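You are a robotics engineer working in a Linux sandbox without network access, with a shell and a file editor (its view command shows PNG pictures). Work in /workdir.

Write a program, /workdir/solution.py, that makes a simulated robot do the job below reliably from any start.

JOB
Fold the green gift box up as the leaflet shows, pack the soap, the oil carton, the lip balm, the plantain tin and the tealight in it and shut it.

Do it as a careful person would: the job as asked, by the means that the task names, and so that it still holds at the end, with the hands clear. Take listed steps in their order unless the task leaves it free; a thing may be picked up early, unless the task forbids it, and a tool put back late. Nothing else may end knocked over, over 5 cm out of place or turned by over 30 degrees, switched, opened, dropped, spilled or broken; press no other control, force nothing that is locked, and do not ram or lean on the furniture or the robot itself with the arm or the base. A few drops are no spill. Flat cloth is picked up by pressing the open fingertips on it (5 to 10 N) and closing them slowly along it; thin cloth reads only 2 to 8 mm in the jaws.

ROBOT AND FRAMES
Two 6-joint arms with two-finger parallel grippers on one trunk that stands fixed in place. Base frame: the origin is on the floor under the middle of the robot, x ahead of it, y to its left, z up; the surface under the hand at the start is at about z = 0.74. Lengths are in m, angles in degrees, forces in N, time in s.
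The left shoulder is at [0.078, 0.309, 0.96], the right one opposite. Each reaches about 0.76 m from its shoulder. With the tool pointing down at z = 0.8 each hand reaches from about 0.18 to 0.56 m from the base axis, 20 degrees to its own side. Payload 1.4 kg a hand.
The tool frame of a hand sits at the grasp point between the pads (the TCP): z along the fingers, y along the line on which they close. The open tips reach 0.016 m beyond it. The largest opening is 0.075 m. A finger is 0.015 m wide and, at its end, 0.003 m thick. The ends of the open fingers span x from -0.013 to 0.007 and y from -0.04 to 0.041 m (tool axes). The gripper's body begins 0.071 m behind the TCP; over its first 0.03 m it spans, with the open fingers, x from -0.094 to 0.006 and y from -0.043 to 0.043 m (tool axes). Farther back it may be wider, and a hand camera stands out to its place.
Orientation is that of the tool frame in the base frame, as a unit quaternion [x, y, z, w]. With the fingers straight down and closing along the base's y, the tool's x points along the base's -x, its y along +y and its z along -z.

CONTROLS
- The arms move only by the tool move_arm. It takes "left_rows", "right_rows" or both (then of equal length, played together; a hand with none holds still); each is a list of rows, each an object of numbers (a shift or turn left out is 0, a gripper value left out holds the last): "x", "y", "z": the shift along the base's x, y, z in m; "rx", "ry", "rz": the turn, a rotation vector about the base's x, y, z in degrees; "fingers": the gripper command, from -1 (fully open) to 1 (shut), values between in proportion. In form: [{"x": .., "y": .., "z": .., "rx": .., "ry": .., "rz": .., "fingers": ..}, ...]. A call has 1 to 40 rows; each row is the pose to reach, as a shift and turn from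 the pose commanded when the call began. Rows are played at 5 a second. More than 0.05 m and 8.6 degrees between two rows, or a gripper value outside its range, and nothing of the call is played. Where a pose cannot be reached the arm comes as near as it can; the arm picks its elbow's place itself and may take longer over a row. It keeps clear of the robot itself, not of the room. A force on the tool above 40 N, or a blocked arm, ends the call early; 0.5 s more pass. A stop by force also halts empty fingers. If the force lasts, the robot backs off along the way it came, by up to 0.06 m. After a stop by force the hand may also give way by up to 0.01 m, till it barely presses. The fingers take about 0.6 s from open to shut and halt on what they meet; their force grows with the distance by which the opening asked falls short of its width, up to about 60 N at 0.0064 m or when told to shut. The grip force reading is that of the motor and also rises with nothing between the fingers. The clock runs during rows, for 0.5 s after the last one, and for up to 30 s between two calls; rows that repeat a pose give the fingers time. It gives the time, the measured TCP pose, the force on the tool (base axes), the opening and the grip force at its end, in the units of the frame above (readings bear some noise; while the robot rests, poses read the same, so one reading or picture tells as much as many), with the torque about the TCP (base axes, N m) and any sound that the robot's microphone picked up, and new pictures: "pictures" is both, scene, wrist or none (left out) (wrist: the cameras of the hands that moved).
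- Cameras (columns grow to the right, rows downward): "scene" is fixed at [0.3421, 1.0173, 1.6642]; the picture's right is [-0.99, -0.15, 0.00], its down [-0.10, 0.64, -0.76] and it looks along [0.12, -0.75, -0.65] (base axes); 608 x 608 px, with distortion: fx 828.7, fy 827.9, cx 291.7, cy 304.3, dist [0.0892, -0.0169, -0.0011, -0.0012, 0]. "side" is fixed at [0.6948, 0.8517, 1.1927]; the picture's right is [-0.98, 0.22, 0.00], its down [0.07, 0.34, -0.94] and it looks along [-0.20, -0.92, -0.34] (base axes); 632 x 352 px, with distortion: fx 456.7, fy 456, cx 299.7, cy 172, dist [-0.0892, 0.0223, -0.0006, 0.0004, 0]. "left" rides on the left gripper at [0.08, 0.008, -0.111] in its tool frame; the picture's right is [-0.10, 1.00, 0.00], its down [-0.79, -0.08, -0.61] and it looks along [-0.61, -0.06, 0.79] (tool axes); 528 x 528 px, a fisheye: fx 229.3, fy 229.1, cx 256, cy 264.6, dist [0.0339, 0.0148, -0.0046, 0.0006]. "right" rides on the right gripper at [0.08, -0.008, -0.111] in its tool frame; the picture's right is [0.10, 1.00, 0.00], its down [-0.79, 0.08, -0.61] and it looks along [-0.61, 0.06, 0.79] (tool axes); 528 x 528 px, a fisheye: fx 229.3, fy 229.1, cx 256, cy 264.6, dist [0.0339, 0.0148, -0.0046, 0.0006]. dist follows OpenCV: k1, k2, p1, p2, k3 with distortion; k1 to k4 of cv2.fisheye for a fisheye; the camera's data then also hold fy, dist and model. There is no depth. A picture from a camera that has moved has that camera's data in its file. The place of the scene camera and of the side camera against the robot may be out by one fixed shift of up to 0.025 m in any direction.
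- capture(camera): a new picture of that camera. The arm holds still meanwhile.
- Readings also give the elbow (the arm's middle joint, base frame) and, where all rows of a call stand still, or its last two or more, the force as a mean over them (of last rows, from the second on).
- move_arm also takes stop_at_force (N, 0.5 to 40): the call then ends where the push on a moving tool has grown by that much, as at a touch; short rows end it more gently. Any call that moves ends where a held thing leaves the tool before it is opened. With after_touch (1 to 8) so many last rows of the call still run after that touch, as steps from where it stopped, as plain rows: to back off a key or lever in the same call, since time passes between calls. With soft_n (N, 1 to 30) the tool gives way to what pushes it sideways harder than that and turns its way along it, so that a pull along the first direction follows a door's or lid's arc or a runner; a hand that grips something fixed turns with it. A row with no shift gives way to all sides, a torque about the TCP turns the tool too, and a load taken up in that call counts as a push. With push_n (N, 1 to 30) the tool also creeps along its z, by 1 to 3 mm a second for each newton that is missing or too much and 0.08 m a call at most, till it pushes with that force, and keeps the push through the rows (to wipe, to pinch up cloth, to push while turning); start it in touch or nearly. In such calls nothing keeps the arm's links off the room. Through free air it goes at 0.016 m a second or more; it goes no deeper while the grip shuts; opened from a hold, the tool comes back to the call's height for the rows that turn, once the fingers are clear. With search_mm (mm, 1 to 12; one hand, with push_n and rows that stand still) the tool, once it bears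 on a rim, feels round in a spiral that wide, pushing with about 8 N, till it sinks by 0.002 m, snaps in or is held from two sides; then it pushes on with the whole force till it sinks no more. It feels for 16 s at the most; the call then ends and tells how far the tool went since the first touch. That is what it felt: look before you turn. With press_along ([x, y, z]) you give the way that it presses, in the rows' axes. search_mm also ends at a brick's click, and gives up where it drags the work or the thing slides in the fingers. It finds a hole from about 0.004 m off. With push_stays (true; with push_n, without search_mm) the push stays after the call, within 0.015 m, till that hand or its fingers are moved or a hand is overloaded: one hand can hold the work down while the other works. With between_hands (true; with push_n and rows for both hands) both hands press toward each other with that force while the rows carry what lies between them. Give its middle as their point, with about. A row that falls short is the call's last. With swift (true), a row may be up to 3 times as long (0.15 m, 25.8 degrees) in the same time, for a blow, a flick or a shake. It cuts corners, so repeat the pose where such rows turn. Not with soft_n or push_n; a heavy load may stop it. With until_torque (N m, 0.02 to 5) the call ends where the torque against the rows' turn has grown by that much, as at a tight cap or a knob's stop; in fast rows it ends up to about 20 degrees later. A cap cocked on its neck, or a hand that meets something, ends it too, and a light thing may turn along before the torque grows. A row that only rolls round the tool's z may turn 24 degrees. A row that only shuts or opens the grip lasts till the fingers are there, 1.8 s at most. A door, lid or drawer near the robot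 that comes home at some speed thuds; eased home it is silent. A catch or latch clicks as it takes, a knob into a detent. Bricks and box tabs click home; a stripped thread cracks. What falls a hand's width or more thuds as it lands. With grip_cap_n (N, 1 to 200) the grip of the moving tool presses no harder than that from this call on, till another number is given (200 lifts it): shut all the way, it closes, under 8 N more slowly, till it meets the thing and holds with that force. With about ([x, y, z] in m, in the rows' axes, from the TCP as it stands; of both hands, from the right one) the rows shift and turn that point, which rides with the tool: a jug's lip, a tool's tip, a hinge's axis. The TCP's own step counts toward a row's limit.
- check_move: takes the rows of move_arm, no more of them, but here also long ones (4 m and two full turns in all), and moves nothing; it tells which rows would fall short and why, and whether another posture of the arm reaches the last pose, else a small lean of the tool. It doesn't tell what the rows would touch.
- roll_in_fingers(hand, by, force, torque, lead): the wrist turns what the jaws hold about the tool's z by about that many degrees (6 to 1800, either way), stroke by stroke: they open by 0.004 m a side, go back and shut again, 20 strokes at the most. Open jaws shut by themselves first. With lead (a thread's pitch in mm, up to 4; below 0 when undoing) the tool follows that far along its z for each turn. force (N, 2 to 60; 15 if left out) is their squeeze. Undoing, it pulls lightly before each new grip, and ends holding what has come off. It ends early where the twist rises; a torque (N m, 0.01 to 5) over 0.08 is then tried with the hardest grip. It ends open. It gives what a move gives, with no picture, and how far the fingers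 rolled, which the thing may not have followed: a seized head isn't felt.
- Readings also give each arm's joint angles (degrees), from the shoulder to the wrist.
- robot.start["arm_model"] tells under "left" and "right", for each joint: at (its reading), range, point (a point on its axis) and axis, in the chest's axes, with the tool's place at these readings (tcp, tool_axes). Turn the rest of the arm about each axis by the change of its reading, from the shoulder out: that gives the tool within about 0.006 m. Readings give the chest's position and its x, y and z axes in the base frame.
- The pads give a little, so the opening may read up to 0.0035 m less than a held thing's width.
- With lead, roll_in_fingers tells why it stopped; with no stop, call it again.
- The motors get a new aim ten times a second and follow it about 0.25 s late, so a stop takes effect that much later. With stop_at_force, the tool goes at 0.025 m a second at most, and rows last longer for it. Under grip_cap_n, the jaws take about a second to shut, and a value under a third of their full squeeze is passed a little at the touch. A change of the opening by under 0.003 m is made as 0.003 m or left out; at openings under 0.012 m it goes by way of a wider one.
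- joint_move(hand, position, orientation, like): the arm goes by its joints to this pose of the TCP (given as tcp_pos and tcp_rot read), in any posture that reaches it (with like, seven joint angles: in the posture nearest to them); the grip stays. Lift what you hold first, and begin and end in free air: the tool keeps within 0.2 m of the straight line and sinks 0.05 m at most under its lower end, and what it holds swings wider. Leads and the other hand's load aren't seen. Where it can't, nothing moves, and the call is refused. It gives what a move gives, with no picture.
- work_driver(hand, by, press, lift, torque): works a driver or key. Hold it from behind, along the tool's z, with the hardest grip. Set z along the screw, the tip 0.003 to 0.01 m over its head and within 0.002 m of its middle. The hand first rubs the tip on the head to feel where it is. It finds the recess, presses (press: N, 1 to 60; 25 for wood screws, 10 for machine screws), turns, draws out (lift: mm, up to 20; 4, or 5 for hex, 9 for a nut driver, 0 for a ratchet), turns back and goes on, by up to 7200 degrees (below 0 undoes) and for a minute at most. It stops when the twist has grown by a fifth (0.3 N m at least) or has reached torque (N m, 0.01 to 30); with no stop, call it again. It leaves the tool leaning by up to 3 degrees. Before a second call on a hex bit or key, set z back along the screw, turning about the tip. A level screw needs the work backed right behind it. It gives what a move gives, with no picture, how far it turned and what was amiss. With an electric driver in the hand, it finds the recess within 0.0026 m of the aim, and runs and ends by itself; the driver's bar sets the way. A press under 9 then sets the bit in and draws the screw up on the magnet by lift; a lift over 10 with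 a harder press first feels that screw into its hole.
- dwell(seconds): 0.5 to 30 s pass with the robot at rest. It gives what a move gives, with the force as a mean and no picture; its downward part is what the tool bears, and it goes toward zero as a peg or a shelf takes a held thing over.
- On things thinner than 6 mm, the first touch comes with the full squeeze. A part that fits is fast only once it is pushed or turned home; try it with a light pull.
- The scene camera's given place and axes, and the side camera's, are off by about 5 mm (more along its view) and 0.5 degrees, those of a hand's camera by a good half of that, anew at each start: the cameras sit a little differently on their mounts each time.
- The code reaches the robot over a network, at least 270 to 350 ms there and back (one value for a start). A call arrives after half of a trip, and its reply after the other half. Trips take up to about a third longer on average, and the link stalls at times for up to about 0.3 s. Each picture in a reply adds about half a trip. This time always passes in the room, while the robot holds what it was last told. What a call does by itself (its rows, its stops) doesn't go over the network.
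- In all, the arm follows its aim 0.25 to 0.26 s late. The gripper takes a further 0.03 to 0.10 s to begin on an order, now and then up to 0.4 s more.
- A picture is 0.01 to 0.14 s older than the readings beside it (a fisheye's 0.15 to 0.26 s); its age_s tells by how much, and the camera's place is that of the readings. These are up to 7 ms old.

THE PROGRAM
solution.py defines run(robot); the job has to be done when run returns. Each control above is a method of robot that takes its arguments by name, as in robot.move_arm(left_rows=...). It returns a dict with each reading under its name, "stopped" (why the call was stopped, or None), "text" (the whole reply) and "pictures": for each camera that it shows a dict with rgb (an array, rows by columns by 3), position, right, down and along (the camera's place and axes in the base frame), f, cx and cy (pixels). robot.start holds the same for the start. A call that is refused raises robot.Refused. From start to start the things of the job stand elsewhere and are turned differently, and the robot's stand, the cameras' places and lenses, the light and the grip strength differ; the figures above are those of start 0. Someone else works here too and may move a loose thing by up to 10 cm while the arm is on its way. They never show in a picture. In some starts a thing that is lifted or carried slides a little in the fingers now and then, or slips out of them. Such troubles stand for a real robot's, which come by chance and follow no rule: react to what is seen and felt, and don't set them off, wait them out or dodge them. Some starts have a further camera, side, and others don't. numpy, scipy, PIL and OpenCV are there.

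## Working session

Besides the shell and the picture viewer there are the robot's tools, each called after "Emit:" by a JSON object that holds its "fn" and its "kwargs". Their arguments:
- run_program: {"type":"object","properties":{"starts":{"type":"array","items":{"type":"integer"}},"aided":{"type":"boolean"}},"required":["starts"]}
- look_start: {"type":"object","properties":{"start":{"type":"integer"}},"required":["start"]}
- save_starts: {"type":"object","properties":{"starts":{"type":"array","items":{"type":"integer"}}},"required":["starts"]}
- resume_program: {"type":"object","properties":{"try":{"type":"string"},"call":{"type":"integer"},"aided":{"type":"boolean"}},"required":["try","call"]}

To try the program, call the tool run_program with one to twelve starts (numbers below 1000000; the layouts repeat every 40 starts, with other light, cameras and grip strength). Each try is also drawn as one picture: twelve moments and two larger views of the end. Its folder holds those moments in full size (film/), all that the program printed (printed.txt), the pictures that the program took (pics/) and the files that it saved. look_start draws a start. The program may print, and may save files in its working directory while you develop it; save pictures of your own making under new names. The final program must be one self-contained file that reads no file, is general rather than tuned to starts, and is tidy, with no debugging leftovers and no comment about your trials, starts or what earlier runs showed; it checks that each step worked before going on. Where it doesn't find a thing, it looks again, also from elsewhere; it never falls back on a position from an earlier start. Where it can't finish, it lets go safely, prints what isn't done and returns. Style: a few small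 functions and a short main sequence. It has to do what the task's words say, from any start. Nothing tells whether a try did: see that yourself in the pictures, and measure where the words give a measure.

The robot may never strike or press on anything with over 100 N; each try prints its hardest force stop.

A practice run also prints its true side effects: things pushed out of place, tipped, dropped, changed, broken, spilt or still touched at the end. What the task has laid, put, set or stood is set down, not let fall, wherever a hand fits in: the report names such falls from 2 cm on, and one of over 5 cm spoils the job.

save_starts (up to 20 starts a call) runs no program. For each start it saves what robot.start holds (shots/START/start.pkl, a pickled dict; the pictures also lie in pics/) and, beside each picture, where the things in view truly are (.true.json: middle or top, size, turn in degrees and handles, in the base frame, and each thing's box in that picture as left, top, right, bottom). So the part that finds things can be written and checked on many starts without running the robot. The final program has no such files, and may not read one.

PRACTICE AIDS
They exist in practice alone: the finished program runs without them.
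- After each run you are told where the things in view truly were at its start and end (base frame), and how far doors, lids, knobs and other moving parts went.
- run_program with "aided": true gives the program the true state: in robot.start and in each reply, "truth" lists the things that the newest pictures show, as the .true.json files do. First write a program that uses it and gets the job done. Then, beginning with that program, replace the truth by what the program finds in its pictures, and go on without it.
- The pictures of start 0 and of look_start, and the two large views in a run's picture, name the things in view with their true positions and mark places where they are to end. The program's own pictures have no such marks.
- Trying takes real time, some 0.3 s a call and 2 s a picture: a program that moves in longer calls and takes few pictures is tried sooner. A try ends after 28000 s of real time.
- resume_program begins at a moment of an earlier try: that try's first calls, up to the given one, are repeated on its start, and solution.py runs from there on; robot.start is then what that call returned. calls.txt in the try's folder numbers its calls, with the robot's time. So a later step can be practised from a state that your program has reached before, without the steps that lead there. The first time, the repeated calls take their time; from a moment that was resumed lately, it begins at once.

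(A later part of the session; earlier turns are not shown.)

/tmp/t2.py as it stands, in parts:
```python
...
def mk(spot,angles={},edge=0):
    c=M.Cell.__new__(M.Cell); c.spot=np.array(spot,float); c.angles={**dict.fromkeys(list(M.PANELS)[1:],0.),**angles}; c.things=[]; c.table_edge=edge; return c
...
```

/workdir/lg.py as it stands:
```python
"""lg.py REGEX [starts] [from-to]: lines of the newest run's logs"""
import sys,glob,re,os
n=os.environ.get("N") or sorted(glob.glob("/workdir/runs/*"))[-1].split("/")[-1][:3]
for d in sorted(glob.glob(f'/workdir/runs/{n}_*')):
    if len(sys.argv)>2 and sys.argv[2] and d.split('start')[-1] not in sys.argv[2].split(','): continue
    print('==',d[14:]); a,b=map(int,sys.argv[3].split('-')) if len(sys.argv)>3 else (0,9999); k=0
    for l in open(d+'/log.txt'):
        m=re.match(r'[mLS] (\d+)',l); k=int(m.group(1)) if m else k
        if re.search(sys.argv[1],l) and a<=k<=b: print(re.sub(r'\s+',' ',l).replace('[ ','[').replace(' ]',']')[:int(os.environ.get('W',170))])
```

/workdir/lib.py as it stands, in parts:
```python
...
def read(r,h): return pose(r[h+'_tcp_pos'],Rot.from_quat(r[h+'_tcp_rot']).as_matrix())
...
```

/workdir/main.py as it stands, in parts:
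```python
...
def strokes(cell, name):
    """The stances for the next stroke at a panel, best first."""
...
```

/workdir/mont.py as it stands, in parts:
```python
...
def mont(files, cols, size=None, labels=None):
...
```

```bash
cd /workdir; ls runs/087_start17 runs/087_start17/pics | tail -30; cat src/2_vision.py
```

```text
952_scene.json
952_scene.png
953_left.json
953_left.png
958_scene.json
958_scene.png
959_left.json
959_left.png
966_scene.json
966_scene.png
969_scene.json
969_scene.png
970_right.json
970_right.png
976_scene.json
976_scene.png
977_right.json
977_right.png
981_scene.json
981_scene.png
982_left.json
982_left.png
988_scene.json
988_scene.png
989_left.json
989_left.png
993_scene.json
993_scene.png
994_left.json
994_left.png
# ---------------------------------------------------------------- pictures

class Picture:
    """A camera's picture with its lens. Points and rays are in the camera's frame."""

    def __init__(self, data):
        u, _, vt = np.linalg.svd(np.c_[data["right"], data["down"], data["along"]])
        self.pose = pose(1000 * np.array(data["position"]), u @ vt)
        self.focal, self.centre = np.array([data["f"], data["fy"]]), np.array([data["cx"], data["cy"]])
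        self.dist, self.fisheye = np.array(data["dist"]), data["model"] == "fisheye"
        self.rgb = cv2.GaussianBlur(np.float32(data["rgb"]), (0, 0), 0.7)
        red, green, blue = self.rgb.transpose(2, 0, 1)
        self.value = self.rgb.max(2)
        self.green = (green - red) / (green + red + 20)
        self.card = np.float32((self.green > 0.06) & (green > blue)) - ((self.green < -0.05) & (self.value > 45))

    def bent(self, r):
        """How far from the picture's middle the lens puts what an ideal one puts at r."""
        terms = self.dist[:4] if self.fisheye else self.dist[:2]
        return r * (1 + sum(k * r ** (2 * n + 2) for n, k in enumerate(terms)))

    def project(self, P):
        side = np.hypot(P[..., 0], P[..., 1]) + 1e-9
        r = self.bent(np.arctan2(side, P[..., 2]) if self.fisheye else side / P[..., 2])
        return self.centre + self.focal * P[..., :2] * (r / side)[..., None]

    def rays(self, pixels):
        flat = (pixels - self.centre) / self.focal
        seen = r = np.linalg.norm(flat, axis=-1, keepdims=True) + 1e-9
        for _ in range(12):
            r = r * seen / self.bent(r)
        off = r if self.fisheye else np.arctan(r)
        return np.concatenate([flat / seen * np.sin(off), np.cos(off)], -1)

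    def pixels(self, stride):
        rows, columns = self.value.shape
        return np.mgrid[:columns:stride, :rows:stride].reshape(2, -1).T


def sample(layer, pixels):
    return map_coordinates(layer, [pixels[..., 1], pixels[..., 0]], order=1)


def slopes(function, x, scale):
    """A function's value and its derivatives; those with no scale are left out."""
    value = function(x)
    return value, np.array([(function(x + d) - value) / d.sum() if d.any() else 0 * value
                            for d in np.diag(scale * 1e-3)]).T


def robust_step(miss, J, offset, weight, spread):
    """The step that takes the misses toward zero, heeding the prior and slighting outliers."""
    step = np.zeros(len(offset))
    for _ in range(5):
        w = 1 / (1 + ((miss + J @ step) / spread) ** 2) / 2.25
        info = J.T @ (J * w[:, None]) + weight
        step = -np.linalg.solve(info, J.T @ (w * miss) + weight @ offset)
    return step, info


FINGER_OUTLINE = np.array([
    [-36, 0, -30], [-31.1, 0, -22], [-27.3, 0, -16], [-23.6, 0, -10], [-20.3, 0, -5], [-17.1, 0, 0],
    [-12.9, 0, 5], [-7.6, 0, 11], [-5, 0.3, 15.4], [6, 3.6, 8], [6, 5.1, 0], [6, 6.9, -10],
    [6, 8.9, -16], [6, 11.4, -22], [6, 14.8, -30], [6, 18.1, -38]])


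def camera_mount(picture, stated, width):
    """The pose of a hand's camera in the tool's frame, from the outline of the fingers it sees."""
    def outline(x):
        view = np.linalg.inv(stated @ nudge(x))
        return np.array([picture.project(carry(view, (FINGER_OUTLINE + [0, width / 2, 0]) * [1, g, 1]))
                         for g in (1, -1)])

    light = np.log(picture.value + 60)
    x, scale = np.zeros(6), np.array([3, 3, 3, 0.3, 0.3, 0.3])
    for reach in (18, 12, 8, 5, 3, 2, 2):
        pixels = outline(x)
        normal = np.gradient(pixels, axis=1)[..., ::-1] * [[[1, -1]], [[-1, 1]]]
        normal = (normal / np.linalg.norm(normal, axis=-1, keepdims=True)).reshape(-1, 2)
        pixels, s = pixels.reshape(-1, 2), np.arange(-reach, reach + 0.01, 0.1)
        outside, inside, deep = (sample(light, pixels[:, None] + (s + d)[:, None] * normal[:, None])
                                 for d in (1, -1, -2))
        rise = outside - inside - 0.5 * np.maximum(deep - 4.9, 0)
        found, ok = pixels + s[rise.argmax(1), None] * normal, rise.max(1) > 0.15
        miss, J = slopes(lambda x: ((outline(x).reshape(-1, 2) - found) * normal).sum(1)[ok], x, scale)
        x = x + robust_step(miss, J, x, np.diag((3 * scale) ** -2), max(reach / 5, 0.4))[0]
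    return stated @ nudge(x)


def render(poses, panels, rays, behind=None):
    """How far each ray goes to the given panels, and whether it ends on a green face there."""
    depth, green = behind or (np.full(len(rays), np.inf), np.zeros(len(rays), bool))
    for k in panels:
        normals = BOUNDS[k][:, :3] @ poses[k, :3, :3].T
        slope = np.float32(normals) @ rays.T + np.float32(1e-9)
        t = np.float32(BOUNDS[k][:, 3] + normals @ poses[k, :3, 3])[:, None] / slope
        entry = np.where(slope < 0, t, 0)
        near = entry.max(0)
        hit = (near > 0) & (near < depth) & (near < np.where(slope > 0, t, np.inf).min(0))
        depth, green = np.where(hit, near, depth), np.where(hit, entry[:2].max(0) == near, green)
    return depth, green


def green_edges(picture, poses, panels):
    """The edge points at which the picture should turn from green to card edge or table."""
    pick = np.isin(EDGE_PANEL, panels)
    owner, points = EDGE_PANEL[pick], EDGE[pick]
    up, out = poses[owner, :3, 2], np.einsum("nij,nj->ni", poses[owner, :3, :3], EDGE_NORMAL[pick])
    points = points + np.outer((place(poses, owner, points) * up).sum(1) < 0, [0, 0, CARD])
    X = place(poses, owner, points)
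    pixels = picture.project(X)
    normal = (picture.project(X + 0.1 * np.cross(up, out)) - pixels)[:, ::-1] * [1, -1]
    normal *= np.sign(((picture.project(X + 0.1 * out) - pixels) * normal).sum(1))[:, None]
    normal /= np.linalg.norm(normal, axis=1)[:, None] + 1e-12
    distance = np.linalg.norm(X, axis=1)
    ok = (pixels > 5).all(1) & (pixels < np.array(picture.value.shape[::-1]) - 5).all(1)
    ok &= X[:, 2] > 0.42 * distance
    for offset, expected in ((-2.5, True), (1, False), (3, False)):
        depth, green = render(poses, range(len(PANELS)), np.float32(picture.rays(pixels + offset * normal)))
        ok &= (green == expected) & (depth > 0.9 * distance)
    return points[ok], owner[ok], pixels[ok], normal[ok]


def nearest_edges(picture, pixels, normal, reach):
    """Where the green ends along each normal, if it does within reach."""
    s = np.arange(-reach - 2.5, reach + 2.6, 0.5)
    path = pixels[:, None] + s[:, None] * normal[:, None]
    G, card = sample(picture.green, path), sample(picture.card, path)
    ends = (G[:, 4:-6] > 0.02) & (G[:, 5:-5] <= 0.02) & (card[:, :-10] > 0.5) & (card[:, 10:] < -0.5)
    i, k = np.arange(len(pixels)), np.where(ends, abs(s[4:-6]), np.inf).argmin(1)
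    inside, outside = G[i, k + 4], G[i, k + 5]
    return ends[i, k], pixels + (s[k + 4] + 0.5 * (inside - 0.02) / (inside - outside + 1e-9))[:, None] * normal


def fit_edges(pictures, model, prior, cov, start, free, panels, reaches):
    """Fits the free parameters to the green edges. The model gives the panels' poses in each camera's frame.

    Each of reaches is one round: how many pixels off the edges may be in each picture.
    Returns the parameters, their covariance and, for each picture, how many edge points it bears out.
    """
    x, weight = start, np.linalg.inv(cov)
    for round_ in reaches:
        found = []
        for picture, poses, reach in zip(pictures, model(x), round_):
            points, owner, pixels, normal = green_edges(picture, poses, panels)
            ok, ends = nearest_edges(picture, pixels, normal, reach)
            found.append((picture, points[ok], owner[ok], ends[ok], normal[ok]))

        def misses(x):
            return [((picture.project(place(poses, owner, points)) - ends) * normal).sum(1)
                    for poses, (picture, points, owner, ends, normal) in zip(model(x), found)]

        miss, J = slopes(lambda x: np.concatenate(misses(x)), x, np.isin(range(len(x)), free))
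        spread = np.concatenate([np.full(len(entry[1]), reach / 4) for entry, reach in zip(found, round_)])
        step, info = robust_step(miss, J, x - prior, weight, spread)
        x = x + step
    return x, np.linalg.inv(info), [int((abs(miss) < 1).sum()) for miss in misses(x)]


def best_angles(pictures, views, angles, choices):
    """Of the choices for some panels' angles, the one whose look the pictures match best."""
    moving = with_children(choices[0])
    still = [k for k in INDEX.values() if k not in moving]
    options = np.array([panel_poses({**angles, **choice}) for choice in choices])
    pick = np.isin(EDGE_PANEL, moving)
    swept = np.concatenate([place(poses, EDGE_PANEL[pick], EDGE[pick]) for poses in options[::3]])
    scores = np.zeros(len(choices))
    for picture, view in zip(pictures, views):
        seen = picture.project(carry(view, swept)).clip(-500, 1100)
        region = cv2.fillConvexPoly(np.zeros(picture.value.shape, np.uint8), cv2.convexHull(np.int32(seen)), 1)
        pixels = picture.pixels(2)
        pixels = pixels[(region * picture.card)[pixels[:, 1], pixels[:, 0]] != 0]
        rays, card = np.float32(picture.rays(pixels)), picture.card[pixels[:, 1], pixels[:, 0]]
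        behind = render(view @ options[0], still, rays)
        scores += [card @ render(view @ poses, moving, rays, behind)[1] for poses in options]
    return choices[scores.argmax()]


def best_place(picture, camera, angles, panels, guess):
    """The box's x, y and yaw, not far from a guess, at which its panels cover the most green."""
    def cover(options):
        seen = picture.project(np.array([carry(view @ on_table(*option), points) for option in options]))
        return sample(card, seen).mean(1)

    grid = np.mgrid[-144:150:16, -270:175:16].reshape(2, -1).T
    owner, k = np.nonzero([(grid @ planes[2:, :2].T < planes[2:, 3]).all(1) & (k in panels)
                           for k, planes in enumerate(BOUNDS)])
    points = place(panel_poses(angles), owner, np.c_[grid[k], np.full(len(k), CARD / 2)])
    view, best, card = np.linalg.inv(camera), guess, cv2.GaussianBlur(picture.card, (0, 0), 2)
    for reach in ([135, 135, 32], [50, 50, 12], [20, 20, 5], [8, 8, 2]):
        options = best + np.mgrid[-1:1:7j, -1:1:7j, -1:1:7j].reshape(3, -1).T * reach
        best = options[cover(options).argmax()]
    return best


# Colours as log(red / green) and log(green / blue), less those of the table's wood.
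COLOURS = {"wood": (0, 0), "grey": (-0.2, -0.3), "green": (-0.65, -0.1), "yellow": (-0.03, 0.4),
           "purple": (0.11, -0.8), "pink": (0.24, -0.48), "blue": (-0.5, -0.65)}


def patches(picture, colour):
    """The convex outlines of the patches of a colour."""
    hue = -np.diff(np.log(picture.rgb + 8), axis=2)
    hue -= np.median(hue[(hue[..., 0] > 0.15) & (hue[..., 1] > 0.2) & (picture.value > 70)], axis=0)
    nearest = np.argmin([((hue - centre) ** 2).sum(2) for centre in COLOURS.values()], axis=0)
    mask = np.uint8((nearest == list(COLOURS).index(colour)) & (picture.value > 35))
    for clean in (cv2.MORPH_OPEN, cv2.MORPH_DILATE):
        mask = cv2.morphologyEx(mask, clean, np.ones((3, 3), np.uint8))
    outlines = cv2.findContours(mask, cv2.RETR_EXTERNAL, cv2.CHAIN_APPROX_SIMPLE)[0]
    return [cv2.convexHull(np.float32(outline)) for outline in outlines if cv2.contourArea(outline) > 70]


class Thing:
    """Something to pack: a carton, or a round thing if it is as long as wide. Its yaw is that of its length."""

    def __init__(self, name, colour, size, slot):
        self.name, self.colour, self.slot = name, colour, slot
        self.length, self.width, self.height = size
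        self.round, self.spot = self.length == self.width, None
        shape = np.array([(cos(a), sin(a)) for a in range(0, 360, 15)])
        self.outline = (shape if self.round else np.clip(shape * 2 ** 0.5, -1, 1)) * size[:2] / 2

    def rim(self, spot=None, height=None):
        level = np.full(len(self.outline), self.height if height is None else height)
        return carry(on_table(*(self.spot if spot is None else spot)), np.c_[self.outline, level])

    def sightings(self, picture, camera, floor=0):
        """Where the patches of its colour would put it, each with how well its outline fits there."""
        def fit(x):
            levels = [self.height] if self.round else [0, self.height]
            solid = np.concatenate([self.rim(x[:3], floor + level) for level in levels])
            hull = cv2.convexHull(np.float32(picture.project(carry(view, solid))))
            hull = np.float32(hull + (hull - hull.mean(0)) * x[3] / 100)
            shared = cv2.intersectConvexConvex(hull, patch)[0]
            return shared / (cv2.contourArea(hull) + cv2.contourArea(patch) - shared) - (x[3] / 50) ** 2

        view, found = np.linalg.inv(camera), []
        for patch in patches(picture, self.colour):
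            ray = camera[:3, :3] @ picture.rays(np.array(cv2.minAreaRect(patch)[0]))
            level = TABLE + floor + self.height * (1 if self.round else 0.5)
            x, y, _ = camera[:3, 3] + ray * (level - camera[2, 3]) / ray[2]
            if ray[2] < -0.4 and 150 < x < 750 and abs(y) < 750:
                best = max((np.array([x, y, yaw, 0]) for yaw in range(-90, 90, 10)), key=fit)
                for step in (4, 4, 2, 2, 2, 1, 1, 1, 0.5, 0.5):
                    best = max(best + step * np.r_[np.zeros((1, 4)), np.eye(4), -np.eye(4)], key=fit)
                found.append((fit(best), best[:3]))
        return found
```

```bash
cd /workdir; cat src/1_base.py | sed -n 120,244p; ls runs/087_start17/pics | awk -F_ '$1>860 && $1<945' | grep png | tr '\n' ' '; cat mont.py | head -30; W=200 python3 lg.py '^S.*tealight' 
```

```text
def joints_for(hand, T):
    """The joint angles for a tool pose, and how far they are from the arm's limits."""
    w = carry(T, -WRIST_TO_TCP) - shoulder(hand)
    heading = atan(w[1], w[0])
    M = rz(-heading) @ T[:3, :3] @ DOWN
    pitch, swing = atan(M[0, 2], M[2, 2]), atan(-M[1, 2], np.hypot(M[0, 2], M[2, 2]))
    r, z = np.hypot(w[0], w[1]) - 20 + 74 * sin(pitch), w[2] + 74 * cos(pitch)
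    a, b, span = 264, np.hypot(245, 60), np.hypot(r, z)
    fold = math.degrees(math.acos(max(-1, min((span ** 2 - a * a - b * b) / (2 * a * b), 1))))
    lift, elbow = atan(r, z) - atan(b * sin(fold), a + b * cos(fold)), fold + atan(60, 245)
    q = np.array([hand * heading, lift, elbow, pitch + 180 - lift - elbow, 90 - hand * swing,
                  -hand * atan(M[1, 0], M[1, 1])])
    return q, min((q - LOWEST).min(), (HIGHEST - q).min(), a + b - span)


def base_shift(hand, error):
    """The shift of an arm that goes with errors in its joints, as it reads true amid its work space."""
    middle = pose([390, -260 * hand, 820], DOWN)
    return pose((middle - tool_at(hand, joints_for(hand, middle)[0] + error))[:3, 3])


def torques(hand, q, load):
    """The joint torques that put a force and a moment on the tool."""
    F = links(hand, q)
    axes = hand * F[0][:3, 2], F[1][:3, 1], F[2][:3, 1], F[3][:3, 1], -hand * F[4][:3, 0], -hand * F[4][:3, 2]
    levers = F[5][:3, 3] - np.array([F[k][:3, 3] for k in (0, 1, 2, 3, 4, 4)])
    return np.c_[np.cross(axes, levers), axes] @ load


# ---------------------------------------------------------------- the blank

CARD = 2.8
Panel = namedtuple("Panel", "parent hinge out outline")


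def lay_out():
    """The flat blank: each panel's parent, a point on its crease, its way from there, its outline."""
    def across(parent, v, out, half):
        return Panel(parent, (0, v), out, np.array(half + [(-a, b) for a, b in half[::-1]]))

    panels = {
        "floor": across(None, 0, 90, [(101.5, 66.5), (101.5, -66.5)]),
        "front": across("floor", 66.5, 90, [(100.3, 115.5), (100.3, 66.5)]),
        "top": across("front", 115.5, 90, [(97.5, 122.4), (97.5, 115.5)]),
        "inner": across("top", 122.4, 90, [(37, 169.5), (38, 172.5), (71, 172.5), (72, 169.5),
                                           (94.6, 169.5), (97.5, 122.4)]),
        "back": across("floor", -66.5, -90, [(100.3, -66.5), (100.3, -115.7)]),
        "lid": across("back", -115.7, -90, [(97, -115.7), (97, -238.6)]),
        "flap": across("lid", -238.6, -90, [(90.5, -238.6), (79.8, -276)]),
    }
    for g, end in ((-1, "near"), (1, "far")):
        for name, parent, hinge, out, outline in (
            ("side", "floor", (101.5, 0), 90 - 90 * g,
             [(101.5, 63.2), (149.1, 63.2), (149.1, -63.2), (101.5, -63.2)]),
            ("front ear", end + " side", (101.5, 63.2), 90,
             [(103, 123.3), (137.7, 123.3), (147.3, 103), (147.4, 63.2), (103, 63.2)]),
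            ("back ear", end + " side", (101.5, -63.2), -90,
             [(103, -63.2), (147.4, -63.2), (147.3, -97), (138, -117.1), (103, -117.1)]),
            ("wing", "lid", (97, -190), 90 - 90 * g,
             [(97, -119.8), (110.6, -125.8), (120.8, -136.4), (130.4, -151.7), (136.9, -167),
              (136.9, -213), (97, -229)]),
        ):
            panels[f"{end} {name}"] = Panel(parent, (g * hinge[0], hinge[1]), out,
                                            np.array(outline)[::g] * [g, 1])
    return panels


PANELS = lay_out()
INDEX = {name: k for k, name in enumerate(PANELS)}


@lru_cache(1000)
def bend(name, angle):
    panel = PANELS[name]
    turn, hinge = rz(panel.out) @ ry(-angle) @ rz(-panel.out), np.array([*panel.hinge, CARD / 2])
    return pose(hinge - turn @ hinge, turn)


def panel_poses(angles):
    """Where the panels are in the box's frame, as moves from their places in the flat blank."""
    poses = [np.eye(4)]
    for name, panel in list(PANELS.items())[1:]:
        poses.append(poses[INDEX[panel.parent]] @ bend(name, angles.get(name, 0)))
    return np.array(poses)


def with_children(names):
    found = set(names)
    for name, panel in PANELS.items():
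        if panel.parent in found:
            found.add(name)
    return sorted(INDEX[name] for name in found)


def sides_of(outline):
    """The start, the run and the outward normal of each side of a clockwise outline."""
    runs = np.roll(outline, -1, 0) - outline
    return zip(outline, runs, runs[:, ::-1] * [-1, 1] / np.linalg.norm(runs, axis=1)[:, None])


def edge_points(step=4):
    rows = [(*(start + run * (i + 0.5) / n), 0, *normal, 0, k)
            for k, panel in enumerate(PANELS.values()) for start, run, normal in sides_of(panel.outline)
            for n in [int(np.linalg.norm(run) / step)] if n > 1 for i in range(n)]
    rows = np.array(rows)
    return rows[:, :3], rows[:, 3:6], rows[:, 6].astype(int)


def bounds(outline):
    """The planes round a panel as rows (normal, distance); its two faces come first."""
    hull = cv2.convexHull(np.float32(outline), clockwise=True)[:, 0]
    rim = [(*normal, 0, normal @ start) for start, _, normal in sides_of(hull)]
    return np.array([(0, 0, 1, CARD), (0, 0, -1, 0), *rim])


EDGE, EDGE_NORMAL, EDGE_PANEL = edge_points()
BOUNDS = [bounds(panel.outline) for panel in PANELS.values()]


def place(poses, panels, points):
    """Points of the flat blank, each carried by the pose of its panel."""
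    return np.einsum("nij,nj->ni", poses[panels, :3, :3], points) + poses[panels, :3, 3]


861_scene.png 862_left.png 866_scene.png 867_left.png 876_scene.png 877_left.png 886_scene.png 887_left.png 892_scene.png 893_left.png 897_scene.png 898_left.png 916_scene.png 917_left.png import sys, cv2, numpy as np
def mont(files, cols, size=None, labels=None):
    ims=[cv2.imread(f) if isinstance(f,str) else f for f in files]
    if size: ims=[cv2.resize(i,(size,int(size*i.shape[0]/i.shape[1])),interpolation=cv2.INTER_AREA if size<i.shape[1] else cv2.INTER_CUBIC) for i in ims]
    h=max(i.shape[0] for i in ims); w=max(i.shape[1] for i in ims)
    rows=(len(ims)+cols-1)//cols
    out=np.zeros((rows*h,cols*w,3),np.uint8)
    for k,i in enumerate(ims):
        r,c=divmod(k,cols); out[r*h:r*h+i.shape[0],c*w:c*w+i.shape[1]]=i
        if labels: cv2.putText(out,str(labels[k]),(c*w+4,r*h+16),0,0.55,(0,255,255),2)
    return out
== 087_start17
S 864 t1972 pack tealight box(405 -5 0) lid=12 inner=86 top=93 back=45 nfe=90 front=89 nw=83 flap=62 nbe=86 fw=95 fbe=86 ns=90 ffe=90 fs=90 
== 087_start23
== 087_start28
S 804 t1804 pack tealight box(402 2 0) lid=14 back=46 nw=86 nbe=86 inner=88 flap=64 nfe=90 top=91 front=89 fw=84 ns=89 fbe=86 fs=89 ffe=90 
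== 087_start30
S 1422 t3179 pack tealight box(400 3 2) nbe=86 ns=89 nw=85 back=46 lid=15 nfe=90 flap=64 front=89 inner=89 fbe=86 top=90 fw=95 ffe=90 fs=89 
== 087_start36
S 858 t1841 pack tealight box(403 2 0) back=46 lid=16 nbe=86 fbe=86 ns=89 nw=87 fw=92 fs=89 nfe=90 flap=61 inner=89 top=90 front=89 ffe=90 
== 087_start9
```

```bash
cd /workdir; python3 -c "
from mont import mont; import cv2
d='runs/087_start17/pics/'
a=[cv2.imread(d+f) for f in ['876_scene.png','877_left.png','886_scene.png','887_left.png']]
a[0]=a[0][180:430,150:450]; a[2]=a[2][180:430,150:450]
cv2.imwrite('v/a.png',mont(a,2,600))"; grep -n "capture" runs/087_start17/calls.txt | awk -F: '$1>860 && $1<940' | cut -c1-80
```

```text
862:862 1969.1 s capture
863:863 1969.7 s capture
868:868 1983.6 s capture
869:869 1984.2 s capture
873:873 1997.2 s capture
874:874 1997.8 s capture
892:892 2030.5 s capture
893:893 2031.0 s capture
928:928 2093.5 s capture
929:929 2094.1 s capture
934:934 2111.1 s capture
935:935 2111.7 s capture
```

View /workdir/v/a.png

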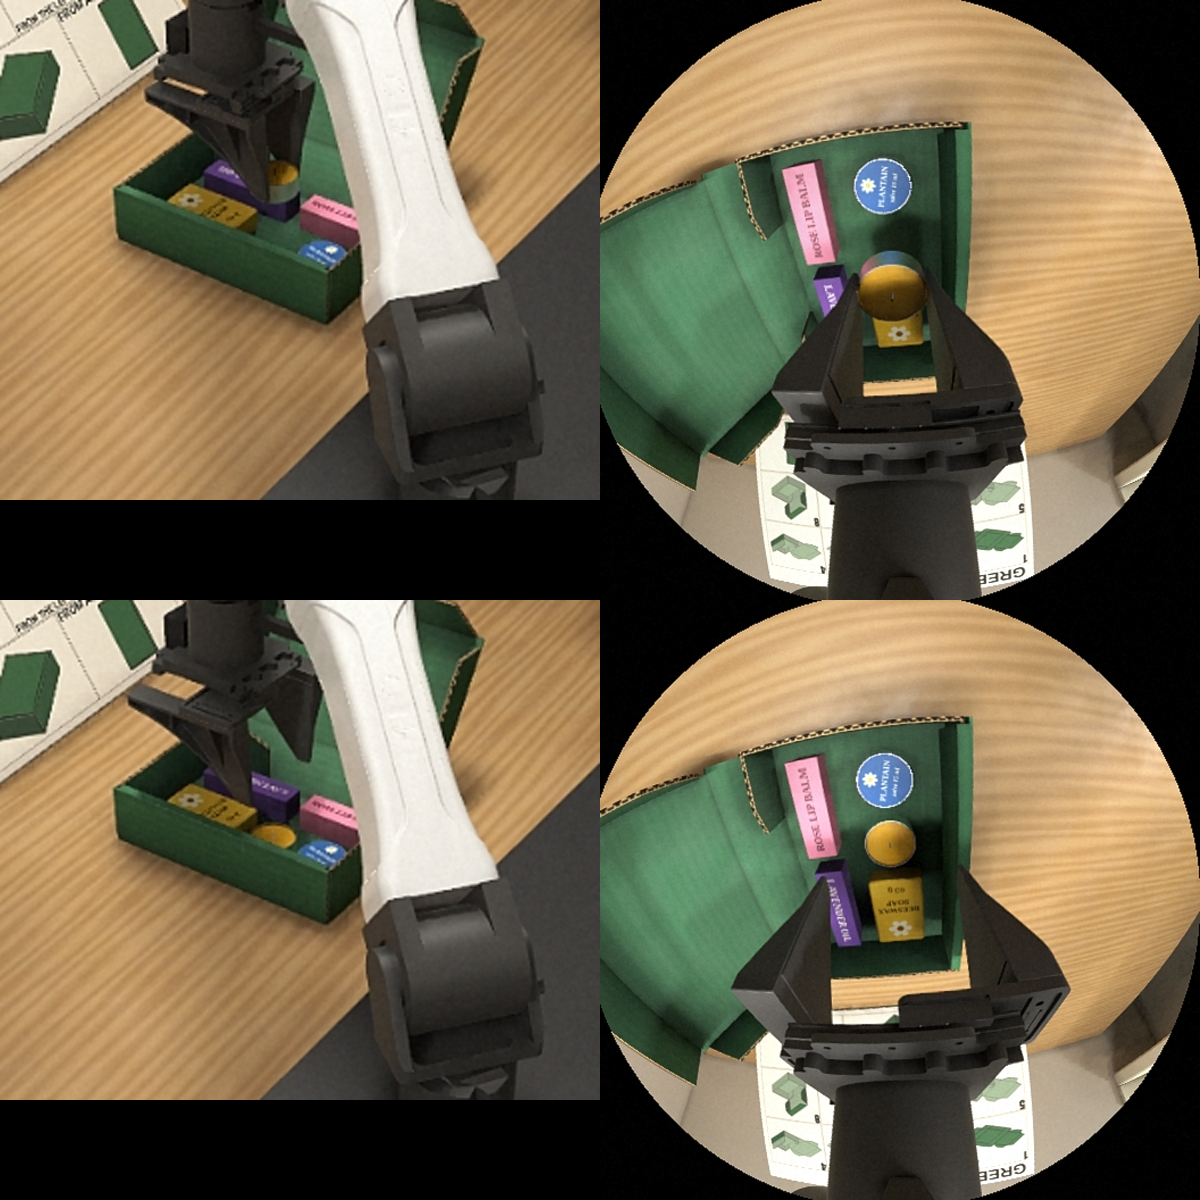

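```bash
cd /workdir; python3 -c "
from mont import mont; import cv2
d='runs/087_start17/pics/'
a=[cv2.imread(d+f) for f in ['916_scene.png','917_left.png']]
a[0]=a[0][130:430,150:450]
cv2.imwrite('v/a.png',mont(a,2,700))"
```

```text
(no output)
```

View /workdir/v/a.png

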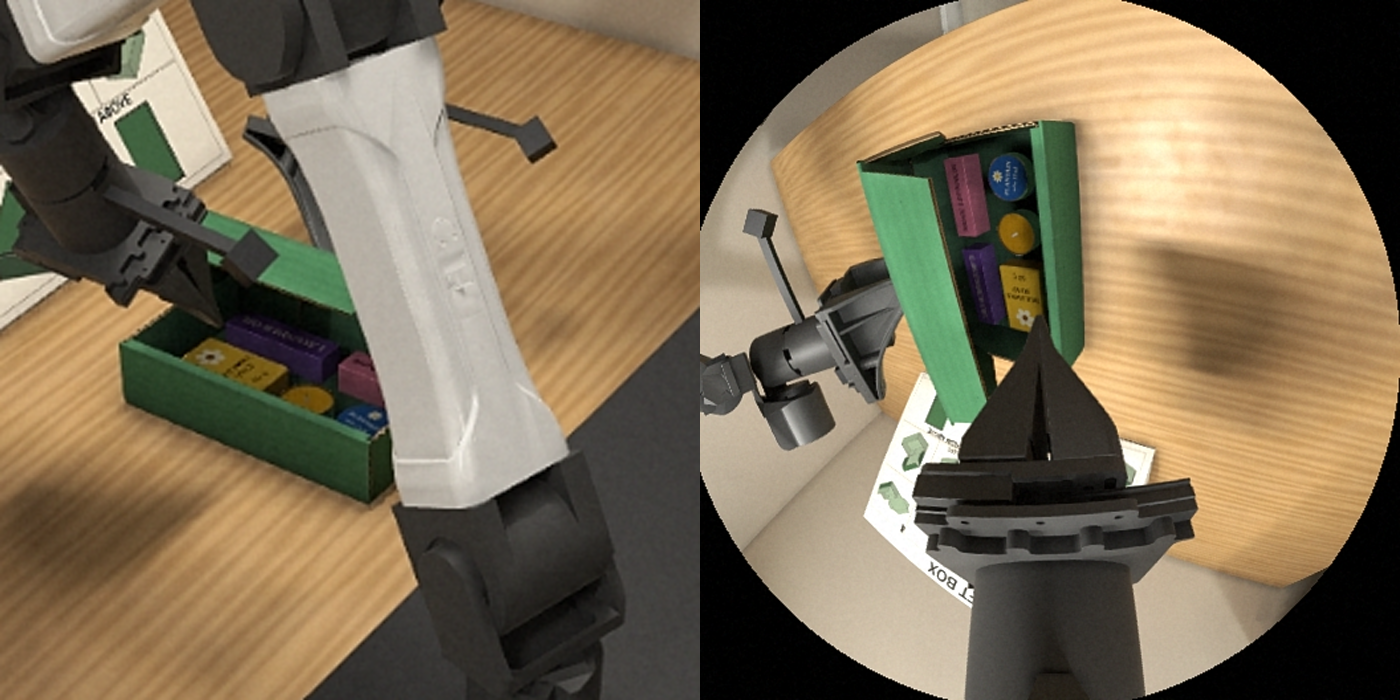

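```bash
cd /workdir; W=170 python3 lg.py '^[mLSBXKP]' 23 | tail -75
```

```text
L 37 bring<clear_way r [297, 165] d[2.8 -3.4 -0.5] err [0.4 -0.2 0. 1. 1.1 -4.] 
S 38 t58 clear_way [array([420, 0, 0]), array([370, 0, 0]), array([400, 0, 0])] box(318 46 22) 
m 39 t62 move<travel r (-220 -446 205) e(2 3 -1) w75 g0 
m 40 t66 move<travel l (107 1 69) e(7 2 1) w75 g0 
L 43 approach<next_stroke l [246, 202] d[2.1 -2.8 -0.4] err [-0.4 0.1 0. 0.2 -2.9 2.9] 
m 44 t71 move<prise l (124 3 13) e(1 -3 -0) w64 g0 
m 45 t72 settle<prise l (123 -2 10) e(-0 2 3) w64 g0 
m 46 t76 move<prise l (117 -1 -0) e(-3 -0 1) w64 g0 box(316 45 22) 
m 47 t82 move<prise l (114 -1 -0) e(0 1 2) w56 g11 
m 48 t84 move<prise l (98 -2 14) e(5 4 11) w34 g0 box(314 43 22) fs=11 
m 49 t87 move<stroke l (128 -3 28) e(-9 0 -2) w75 g0 
m 50 t88 move<stroke l (123 -5 66) e(-10 1 1) w75 g0 
L 53 stroke<next_stroke l [236, 204] d[2. -2.2 -0.2] err [-0.5 0.1 0. -0. -2.7 2.8] BAD ffe:5/0 
K far side l lean45 sway0 0->10 true 11 
m 54 t94 move<set_anchor l (114 4 9) e(4 -3 2) w75 g0 
m 55 t95 settle<set_anchor l (115 -2 10) e(1 3 1) w75 g0 
m 56 t98 move<set_anchor l (112 1 1) e(5 1 2) w75 g0 
m 57 t102 move<squash l (99 -2 18) e(-15 -4 -11) w44 g9 box(306 39 22) fs=60 
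m 59 t106 move<stroke l (127 -5 28) e(-11 1 -2) w75 g0 box(303 36 22) fs=36 
m 60 t107 move<stroke l (124 -6 68) e(-12 2 -0) w75 g0 
L 63 stroke<next_stroke l [178, 187] d[1.6 -1.7 0.1] err [-0.7 0.2 0.1 -0.1 -2.9 2.7] BAD fbe:5/0 
K far side l lean45 sway0 10->36 true 36 
m 64 t113 move<set_anchor l (107 4 9) e(3 -3 2) w75 g0 
m 65 t114 settle<set_anchor l (107 -0 9) e(2 1 2) w75 g0 
m 66 t116 move<set_anchor l (104 2 0) e(5 -0 3) w75 g0 
m 67 t122 move<squash l (72 1 7) e(4 0 1) w17 g8 ffe=-20 fs=144 fbe=-20 
m 69 t136 move<stroke l (117 -3 28) e(-9 -0 -2) w75 g0 box(305 37 22) ffe=-9 fs=86 fbe=-9 
m 70 t137 move<stroke l (125 -8 71) e(-13 3 -3) w75 g0 
L 73 stroke<next_stroke l [173, 145] d[1.1 -2.3 0.1] err [-0.7 0.2 0.2 -0.2 -2.7 2.7] BAD ffe:-4/-9 
K far side l lean45 sway0 36->85 true 86 
S 74 t142 crease far side box(305 37 22) ffe=-9 fs=86 fbe=-9 
m 75 t146 move<travel l (133 397 203) e(2 -1 1) w75 g0 
m 76 t152 move<travel r (100 3 73) e(4 -2 2) w40 g0 
L 79 approach<slide r [186, 164] d[1. -1.9 0.1] err [0.2 -0.1 0.9 1.2 2.1 -5.] BAD ffe:-5/-9 
m 80 t159 move<slide r (100 2 19) e(3 -1 3) w2 g54 fs=90 
m 81 t164 move<slide r (180 -114 23) e(6 3 1) w2 g55 box(414 -9 5) 
m 82 t165 settle<slide r (182 -111 23) e(6 -1 1) w2 g55 box(416 -8 5) 
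m 83 t168 move<slide r (181 -111 70) e(7 -1 5) w41 g0 fs=86 
L 86 slide<run_step r [206, 220] d[-0.3 -0.9 0.1] err [0.1 0. 1. 1.1 1.9 -5.] 
m 87 t172 move<travel r (103 -1 75) e(-1 1 -0) w41 g0 
L 90 approach<slide r [204, 212] d[-0.1 -0.9 0.1] err [0.4 -0.1 0.9 1.2 1.7 -4.9] 
m 91 t179 move<slide r (101 -2 18) e(1 2 4) w2 g55 fs=90 
m 92 t181 move<slide r (100 0 20) e(6 -0 4) w2 g55 
m 93 t182 settle<slide r (99 -1 20) e(6 1 4) w2 g55 
m 94 t184 move<slide r (101 -0 69) e(5 0 6) w38 g0 fs=86 
L 97 slide<run_step r [210, 220] d[-0.1 -0.7 -0.3] err [0.1 0.1 0.9 1.1 1.7 -4.9] 
m 98 t189 move<travel r (102 -3 74) e(-0 3 1) w38 g0 
L 101 approach<slide r [206, 211] d[-0. -0.7 -0.2] err [0.4 -0. 0.8 1.2 1.8 -4.9] 
m 102 t195 move<slide r (102 -2 19) e(0 2 3) w2 g55 fs=91 
m 103 t197 move<slide r (100 1 21) e(5 0 3) w2 g55 
m 104 t198 settle<slide r (100 1 21) e(6 0 3) w2 g55 
m 105 t200 move<slide r (102 2 70) e(4 -1 5) w38 g0 fs=86 
L 108 slide<run_step r [209, 219] d[0.5 -0.5 -0.2] err [0.1 0.1 0.9 1.1 1.7 -5.] 
m 109 t205 move<travel r (104 -1 75) e(-2 1 0) w38 g0 
L 112 approach<slide r [204, 205] d[0.6 -0.5 -0.2] err [0.4 -0. 0.8 1.2 1.7 -4.9] 
m 113 t212 move<slide r (101 -1 19) e(1 1 3) w2 g55 box(418 -8 5) fs=91 
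m 114 t213 move<slide r (100 2 21) e(5 -1 3) w2 g55 
m 115 t214 settle<slide r (100 -1 20) e(5 2 4) w2 g55 
m 116 t217 move<slide r (100 -2 70) e(4 3 5) w41 g0 box(416 -9 4) fs=86 
L 119 slide<run_step r [205, 220] d[1. -1. 0.6] err [0.4 0.2 0.8 1.1 1.7 -4.9] 
m 120 t222 move<travel r (104 -1 76) e(-2 1 -1) w41 g0 
L 123 approach<slide r [203, 207] d[1.1 -1. 0.6] err [0.4 0.1 0.7 1.1 1.7 -5.] 
m 124 t229 move<slide r (100 -3 20) e(2 3 2) w2 g55 box(416 -9 5) fs=90 
m 125 t230 move<slide r (99 1 22) e(6 1 2) w2 g55 
m 126 t231 settle<slide r (100 1 22) e(6 1 2) w2 g55 
m 127 t234 move<slide r (102 3 72) e(4 -1 3) w41 g0 fs=86 
L 130 slide<run_step r [208, 223] d[0.4 -0.3 -0.3] err [0.1 0.3 0.8 1.1 1.7 -5.] 
B 130 ain.py", line 912, in run_step| raise Failed(complaint.format(*what))|main.Failed: the box cannot be slid into reach| 
m 131 t238 move<back_off l (-102 469 203) e(5 1 1) w75 g0 
m 132 t240 move<rise l (-89 476 260) e(-8 -7 4) w75 g0 
m 133 t242 move<back_off r (99 2 73) e(7 -1 2) w56 g0 
m 134 t244 move<rise r (103 3 132) e(2 -2 3) w56 g0 
m 135 t245 move<travel l (-100 470 204) e(2 -0 0) w75 g0 
m 136 t251 move<travel r (-175 -427 205) e(3 -2 -1) w75 g0 
L 137 back_off - [305] d[0.4 -0.4 -0.2] err 
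```

```bash
cd /workdir; W=130 python3 lg.py '^[SXBwK]|STOP stopped.*force' 9 | sed -E 's/(box\([^)]*\)).*/\1/' | awk '/^S/{printf "\n%s %s %s %s %s %s %s %s| ", $2,$3,$4,$5,$6,$7,$8,$9; next} /^K/{printf "%s %s %s %s; ", $4,$5,$6,$7; next} {print "\n" $0}'; cat runs/087_start9/printed.txt | tail -5
```

```text
== 087_start9

42 t70 clear_way [array([460.9, 0. , 0.]), array([380.9,| l lean36 sway30 -0->8; l lean36 sway30 8->24; l lean36 sway40 23->36; l lean36 sway40 36->74; 
103 t207 slide [460.9 0. 0.] box(456 2| 
m 112 t233 move<squash r (-79 -5 14) e(13 5 -6) w16 g2 ns=130 STOP stopped in row 15 (right hand): the force on 
r lean36 sway30 74->76; r lean36 sway30 76->79; l lean36 sway30 80->80; l lean36 sway30 80->81; 
m 163 t381 move<squash r (-74 -20 16) e(9 0 -8) w24 g1 ns=128 STOP stopped in row 13 (right hand): the force on 
r lean36 sway30 81->81; l lean36 sway30 81->81; 
186 t440 crease near side box(460 0 0)| 
198 t462 slide [380.9 0. 0.] box(378 1| l lean45 sway30 0->4; l lean45 sway30 4->3; 
234 t537 slide [380.9 0. 0.] box(377 1| l lean45 sway30 3->11; l lean45 sway10 10->46; l lean45 sway10 46->84; 
273 t625 crease far side box(383 -10 2)| 
276 t635 clear_way [array([380.9, 0. , 0.]), array([463.9,| 
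295 t688 turn_ear far front ear box(383 -10| 
314 t739 turn_ear near front ear box(382 -10| 
333 t793 turn_ear far back ear box(385 -12| 
352 t846 turn_ear near back ear box(385 -12| 
354 t850 clear_way [array([380.9, 0. , 0.]), array([463.9,| lean55 sway20 0->0 true; lean55 sway20 0->10 true; 
390 t926 slide [380.9 0. 0.] box(376 1| lean46 sway20 10->24 true; lean55 sway10 24->74 true; 
420 t986 crease top box(380 0 0) | 
440 t1039 raise_wall front box(384 5 0) | 
478 t1111 lock_front box(390 12 -2)  | 
480 t1115 clear_way [array([380.9, 0. , 0.]), array([463.9,| r lean45 sway0 -0->1; r lean45 sway0 1->21; r lean45 sway0 21->42; r lean45 sway0 42->93; 
525 t1223 crease far wing box(375 24 -6)| 
538 t1254 slide [463.9 0. 0.] box(460 -1| 
B 538 ", line 1023, in next_stroke| raise Failed(f"the {name} is out of reach")|main.Failed: the near wing is out of reach| 

wall 1204 
Stopped because the near wing is out of reach. Not done: folding the lid, packing, shutting.
```

```bash
cd /workdir; cat /tmp/t2.py; cat > /tmp/q7.py <<'E'
exec(open('/tmp/t2.py').read())
A={'near side':89,'far side':89,'near front ear':90,'far front ear':90,'near back ear':86,'far back ear':86,'front':89,'top':90,'inner':89}
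for name,extra in (('near wing',{}),('near wing',{'near wing':40,'far wing':90}),('far wing',{}),('far wing',{'far wing':40}),('flap',{'near wing':88,'far wing':90}),('flap',{'flap':30,'near wing':88,'far wing':90})):
  for y in (-40,0,40):
    print(name,extra,y,end=' ')
    for x in (370,385,400,420,440,465):
        c=mk((x,y,0),{**A,**extra},170); f=M.strokes(c,name)
        print(x,'-' if not f else '%.0f%s(s%d l%d)'%(f[0][0],'rl'[f[0][1].hand==M.LEFT],f[0][1].style[0][3],f[0][1].style[1]),end=' | ')
    print()
E
python3 /tmp/q7.py
```

```text
import sys; sys.path.insert(0,'/workdir')
import main as M, numpy as np
np.set_printoptions(precision=1,suppress=True,linewidth=220)
def mk(spot,angles={},edge=0):
    c=M.Cell.__new__(M.Cell); c.spot=np.array(spot,float); c.angles={**dict.fromkeys(list(M.PANELS)[1:],0.),**angles}; c.things=[]; c.table_edge=edge; return c
def top(c,name,lean=45):
    f=M.strokes(c,name); return '%3.0f%s%+03d:%d'%(f[0][0],'lr'[f[0][1].hand>0],f[0][1].style[0][3],f[0][1].style[1]) if f else '   -   '
import json
LAY=[]
for s in range(40):
    T={}
    for c in ('scene','left','right','side'):
        try:
            for t in json.load(open(f'/workdir/shots/{s}/pics/000_{c}.true.json'))['things']: T[t['name']]=t
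        except FileNotFoundError: pass
    LAY.append(T)
SPOT=[(T['green gift box']['centre'][0]*1e3,T['green gift box']['centre'][1]*1e3,T['green gift box']['yaw']%360-180) for T in LAY]
near wing {} -40 370 15r(s10 l45) | 385 21r(s0 l45) | 400 20r(s0 l36) | 420 20r(s0 l36) | 440 20r(s0 l36) | 465 14r(s-10 l36) | 
near wing {} 0 370 15r(s10 l45) | 385 19r(s0 l45) | 400 20r(s0 l36) | 420 20r(s0 l36) | 440 19r(s0 l36) | 465 15r(s-10 l36) | 
near wing {} 40 370 11r(s0 l45) | 385 18r(s0 l36) | 400 21r(s-20 l45) | 420 18r(s0 l36) | 440 17r(s-10 l36) | 465 15r(s-10 l36) | 
near wing {'near wing': 40, 'far wing': 90} -40 370 23r(s0 l45) | 385 20r(s0 l36) | 400 20r(s0 l36) | 420 19r(s0 l36) | 440 14r(s-10 l36) | 465 3r(s-10 l36) | 
near wing {'near wing': 40, 'far wing': 90} 0 370 22r(s0 l45) | 385 20r(s0 l36) | 400 20r(s0 l36) | 420 18r(s0 l36) | 440 15r(s-10 l36) | 465 5r(s-40 l36) | 
near wing {'near wing': 40, 'far wing': 90} 40 370 21r(s-20 l45) | 385 20r(s0 l36) | 400 18r(s-10 l36) | 420 16r(s-20 l36) | 440 15r(s-10 l36) | 465 7r(s-30 l36) | 
far wing {} -40 370 28r(s0 l45) | 385 28r(s0 l45) | 400 28r(s0 l45) | 420 22r(s0 l45) | 440 -0r(s20 l45) | 465 - | 
far wing {} 0 370 28r(s0 l45) | 385 28r(s0 l45) | 400 28r(s0 l45) | 420 21r(s20 l45) | 440 2r(s20 l45) | 465 - | 
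far wing {} 40 370 28r(s0 l45) | 385 28r(s0 l45) | 400 28r(s0 l45) | 420 17r(s10 l36) | 440 2r(s40 l45) | 465 - | 
far wing {'far wing': 40} -40 370 28r(s0 l45) | 385 28r(s0 l45) | 400 28r(s0 l45) | 420 28r(s0 l45) | 440 28r(s0 l45) | 465 22r(s0 l45) | 
far wing {'far wing': 40} 0 370 28r(s0 l45) | 385 28r(s0 l45) | 400 28r(s0 l45) | 420 28r(s0 l45) | 440 28r(s0 l45) | 465 16r(s10 l45) | 
far wing {'far wing': 40} 40 370 28r(s0 l45) | 385 28r(s0 l45) | 400 28r(s0 l45) | 420 28r(s0 l45) | 440 28r(s0 l45) | 465 16r(s10 l45) | 
flap {'near wing': 88, 'far wing': 90} -40 370 28r(s0 l45) | 385 28r(s0 l45) | 400 28r(s0 l45) | 420 28r(s0 l45) | 440 28r(s0 l45) | 465 28r(s0 l45) | 
flap {'near wing': 88, 'far wing': 90} 0 370 28r(s0 l45) | 385 28r(s0 l45) | 400 28r(s0 l45) | 420 28r(s0 l45) | 440 28r(s0 l45) | 465 26r(s0 l45) | 
flap {'near wing': 88, 'far wing': 90} 40 370 28r(s0 l45) | 385 28r(s0 l45) | 400 28r(s0 l45) | 420 26r(s0 l45) | 440 26r(s10 l45) | 465 26r(s10 l45) | 
flap {'flap': 30, 'near wing': 88, 'far wing': 90} -40 370 26r(s0 l45) | 385 26r(s0 l45) | 400 26r(s0 l45) | 420 26r(s0 l45) | 440 26r(s0 l45) | 465 26r(s0 l45) | 
flap {'flap': 30, 'near wing': 88, 'far wing': 90} 0 370 26r(s0 l45) | 385 26r(s0 l45) | 400 26r(s0 l45) | 420 26r(s0 l45) | 440 26r(s0 l45) | 465 26r(s10 l45) | 
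flap {'flap': 30, 'near wing': 88, 'far wing': 90} 40 370 26r(s0 l45) | 385 26r(s0 l45) | 400 26r(s0 l45) | 420 26r(s10 l45) | 440 26r(s10 l45) | 465 26r(s10 l45) | 
```

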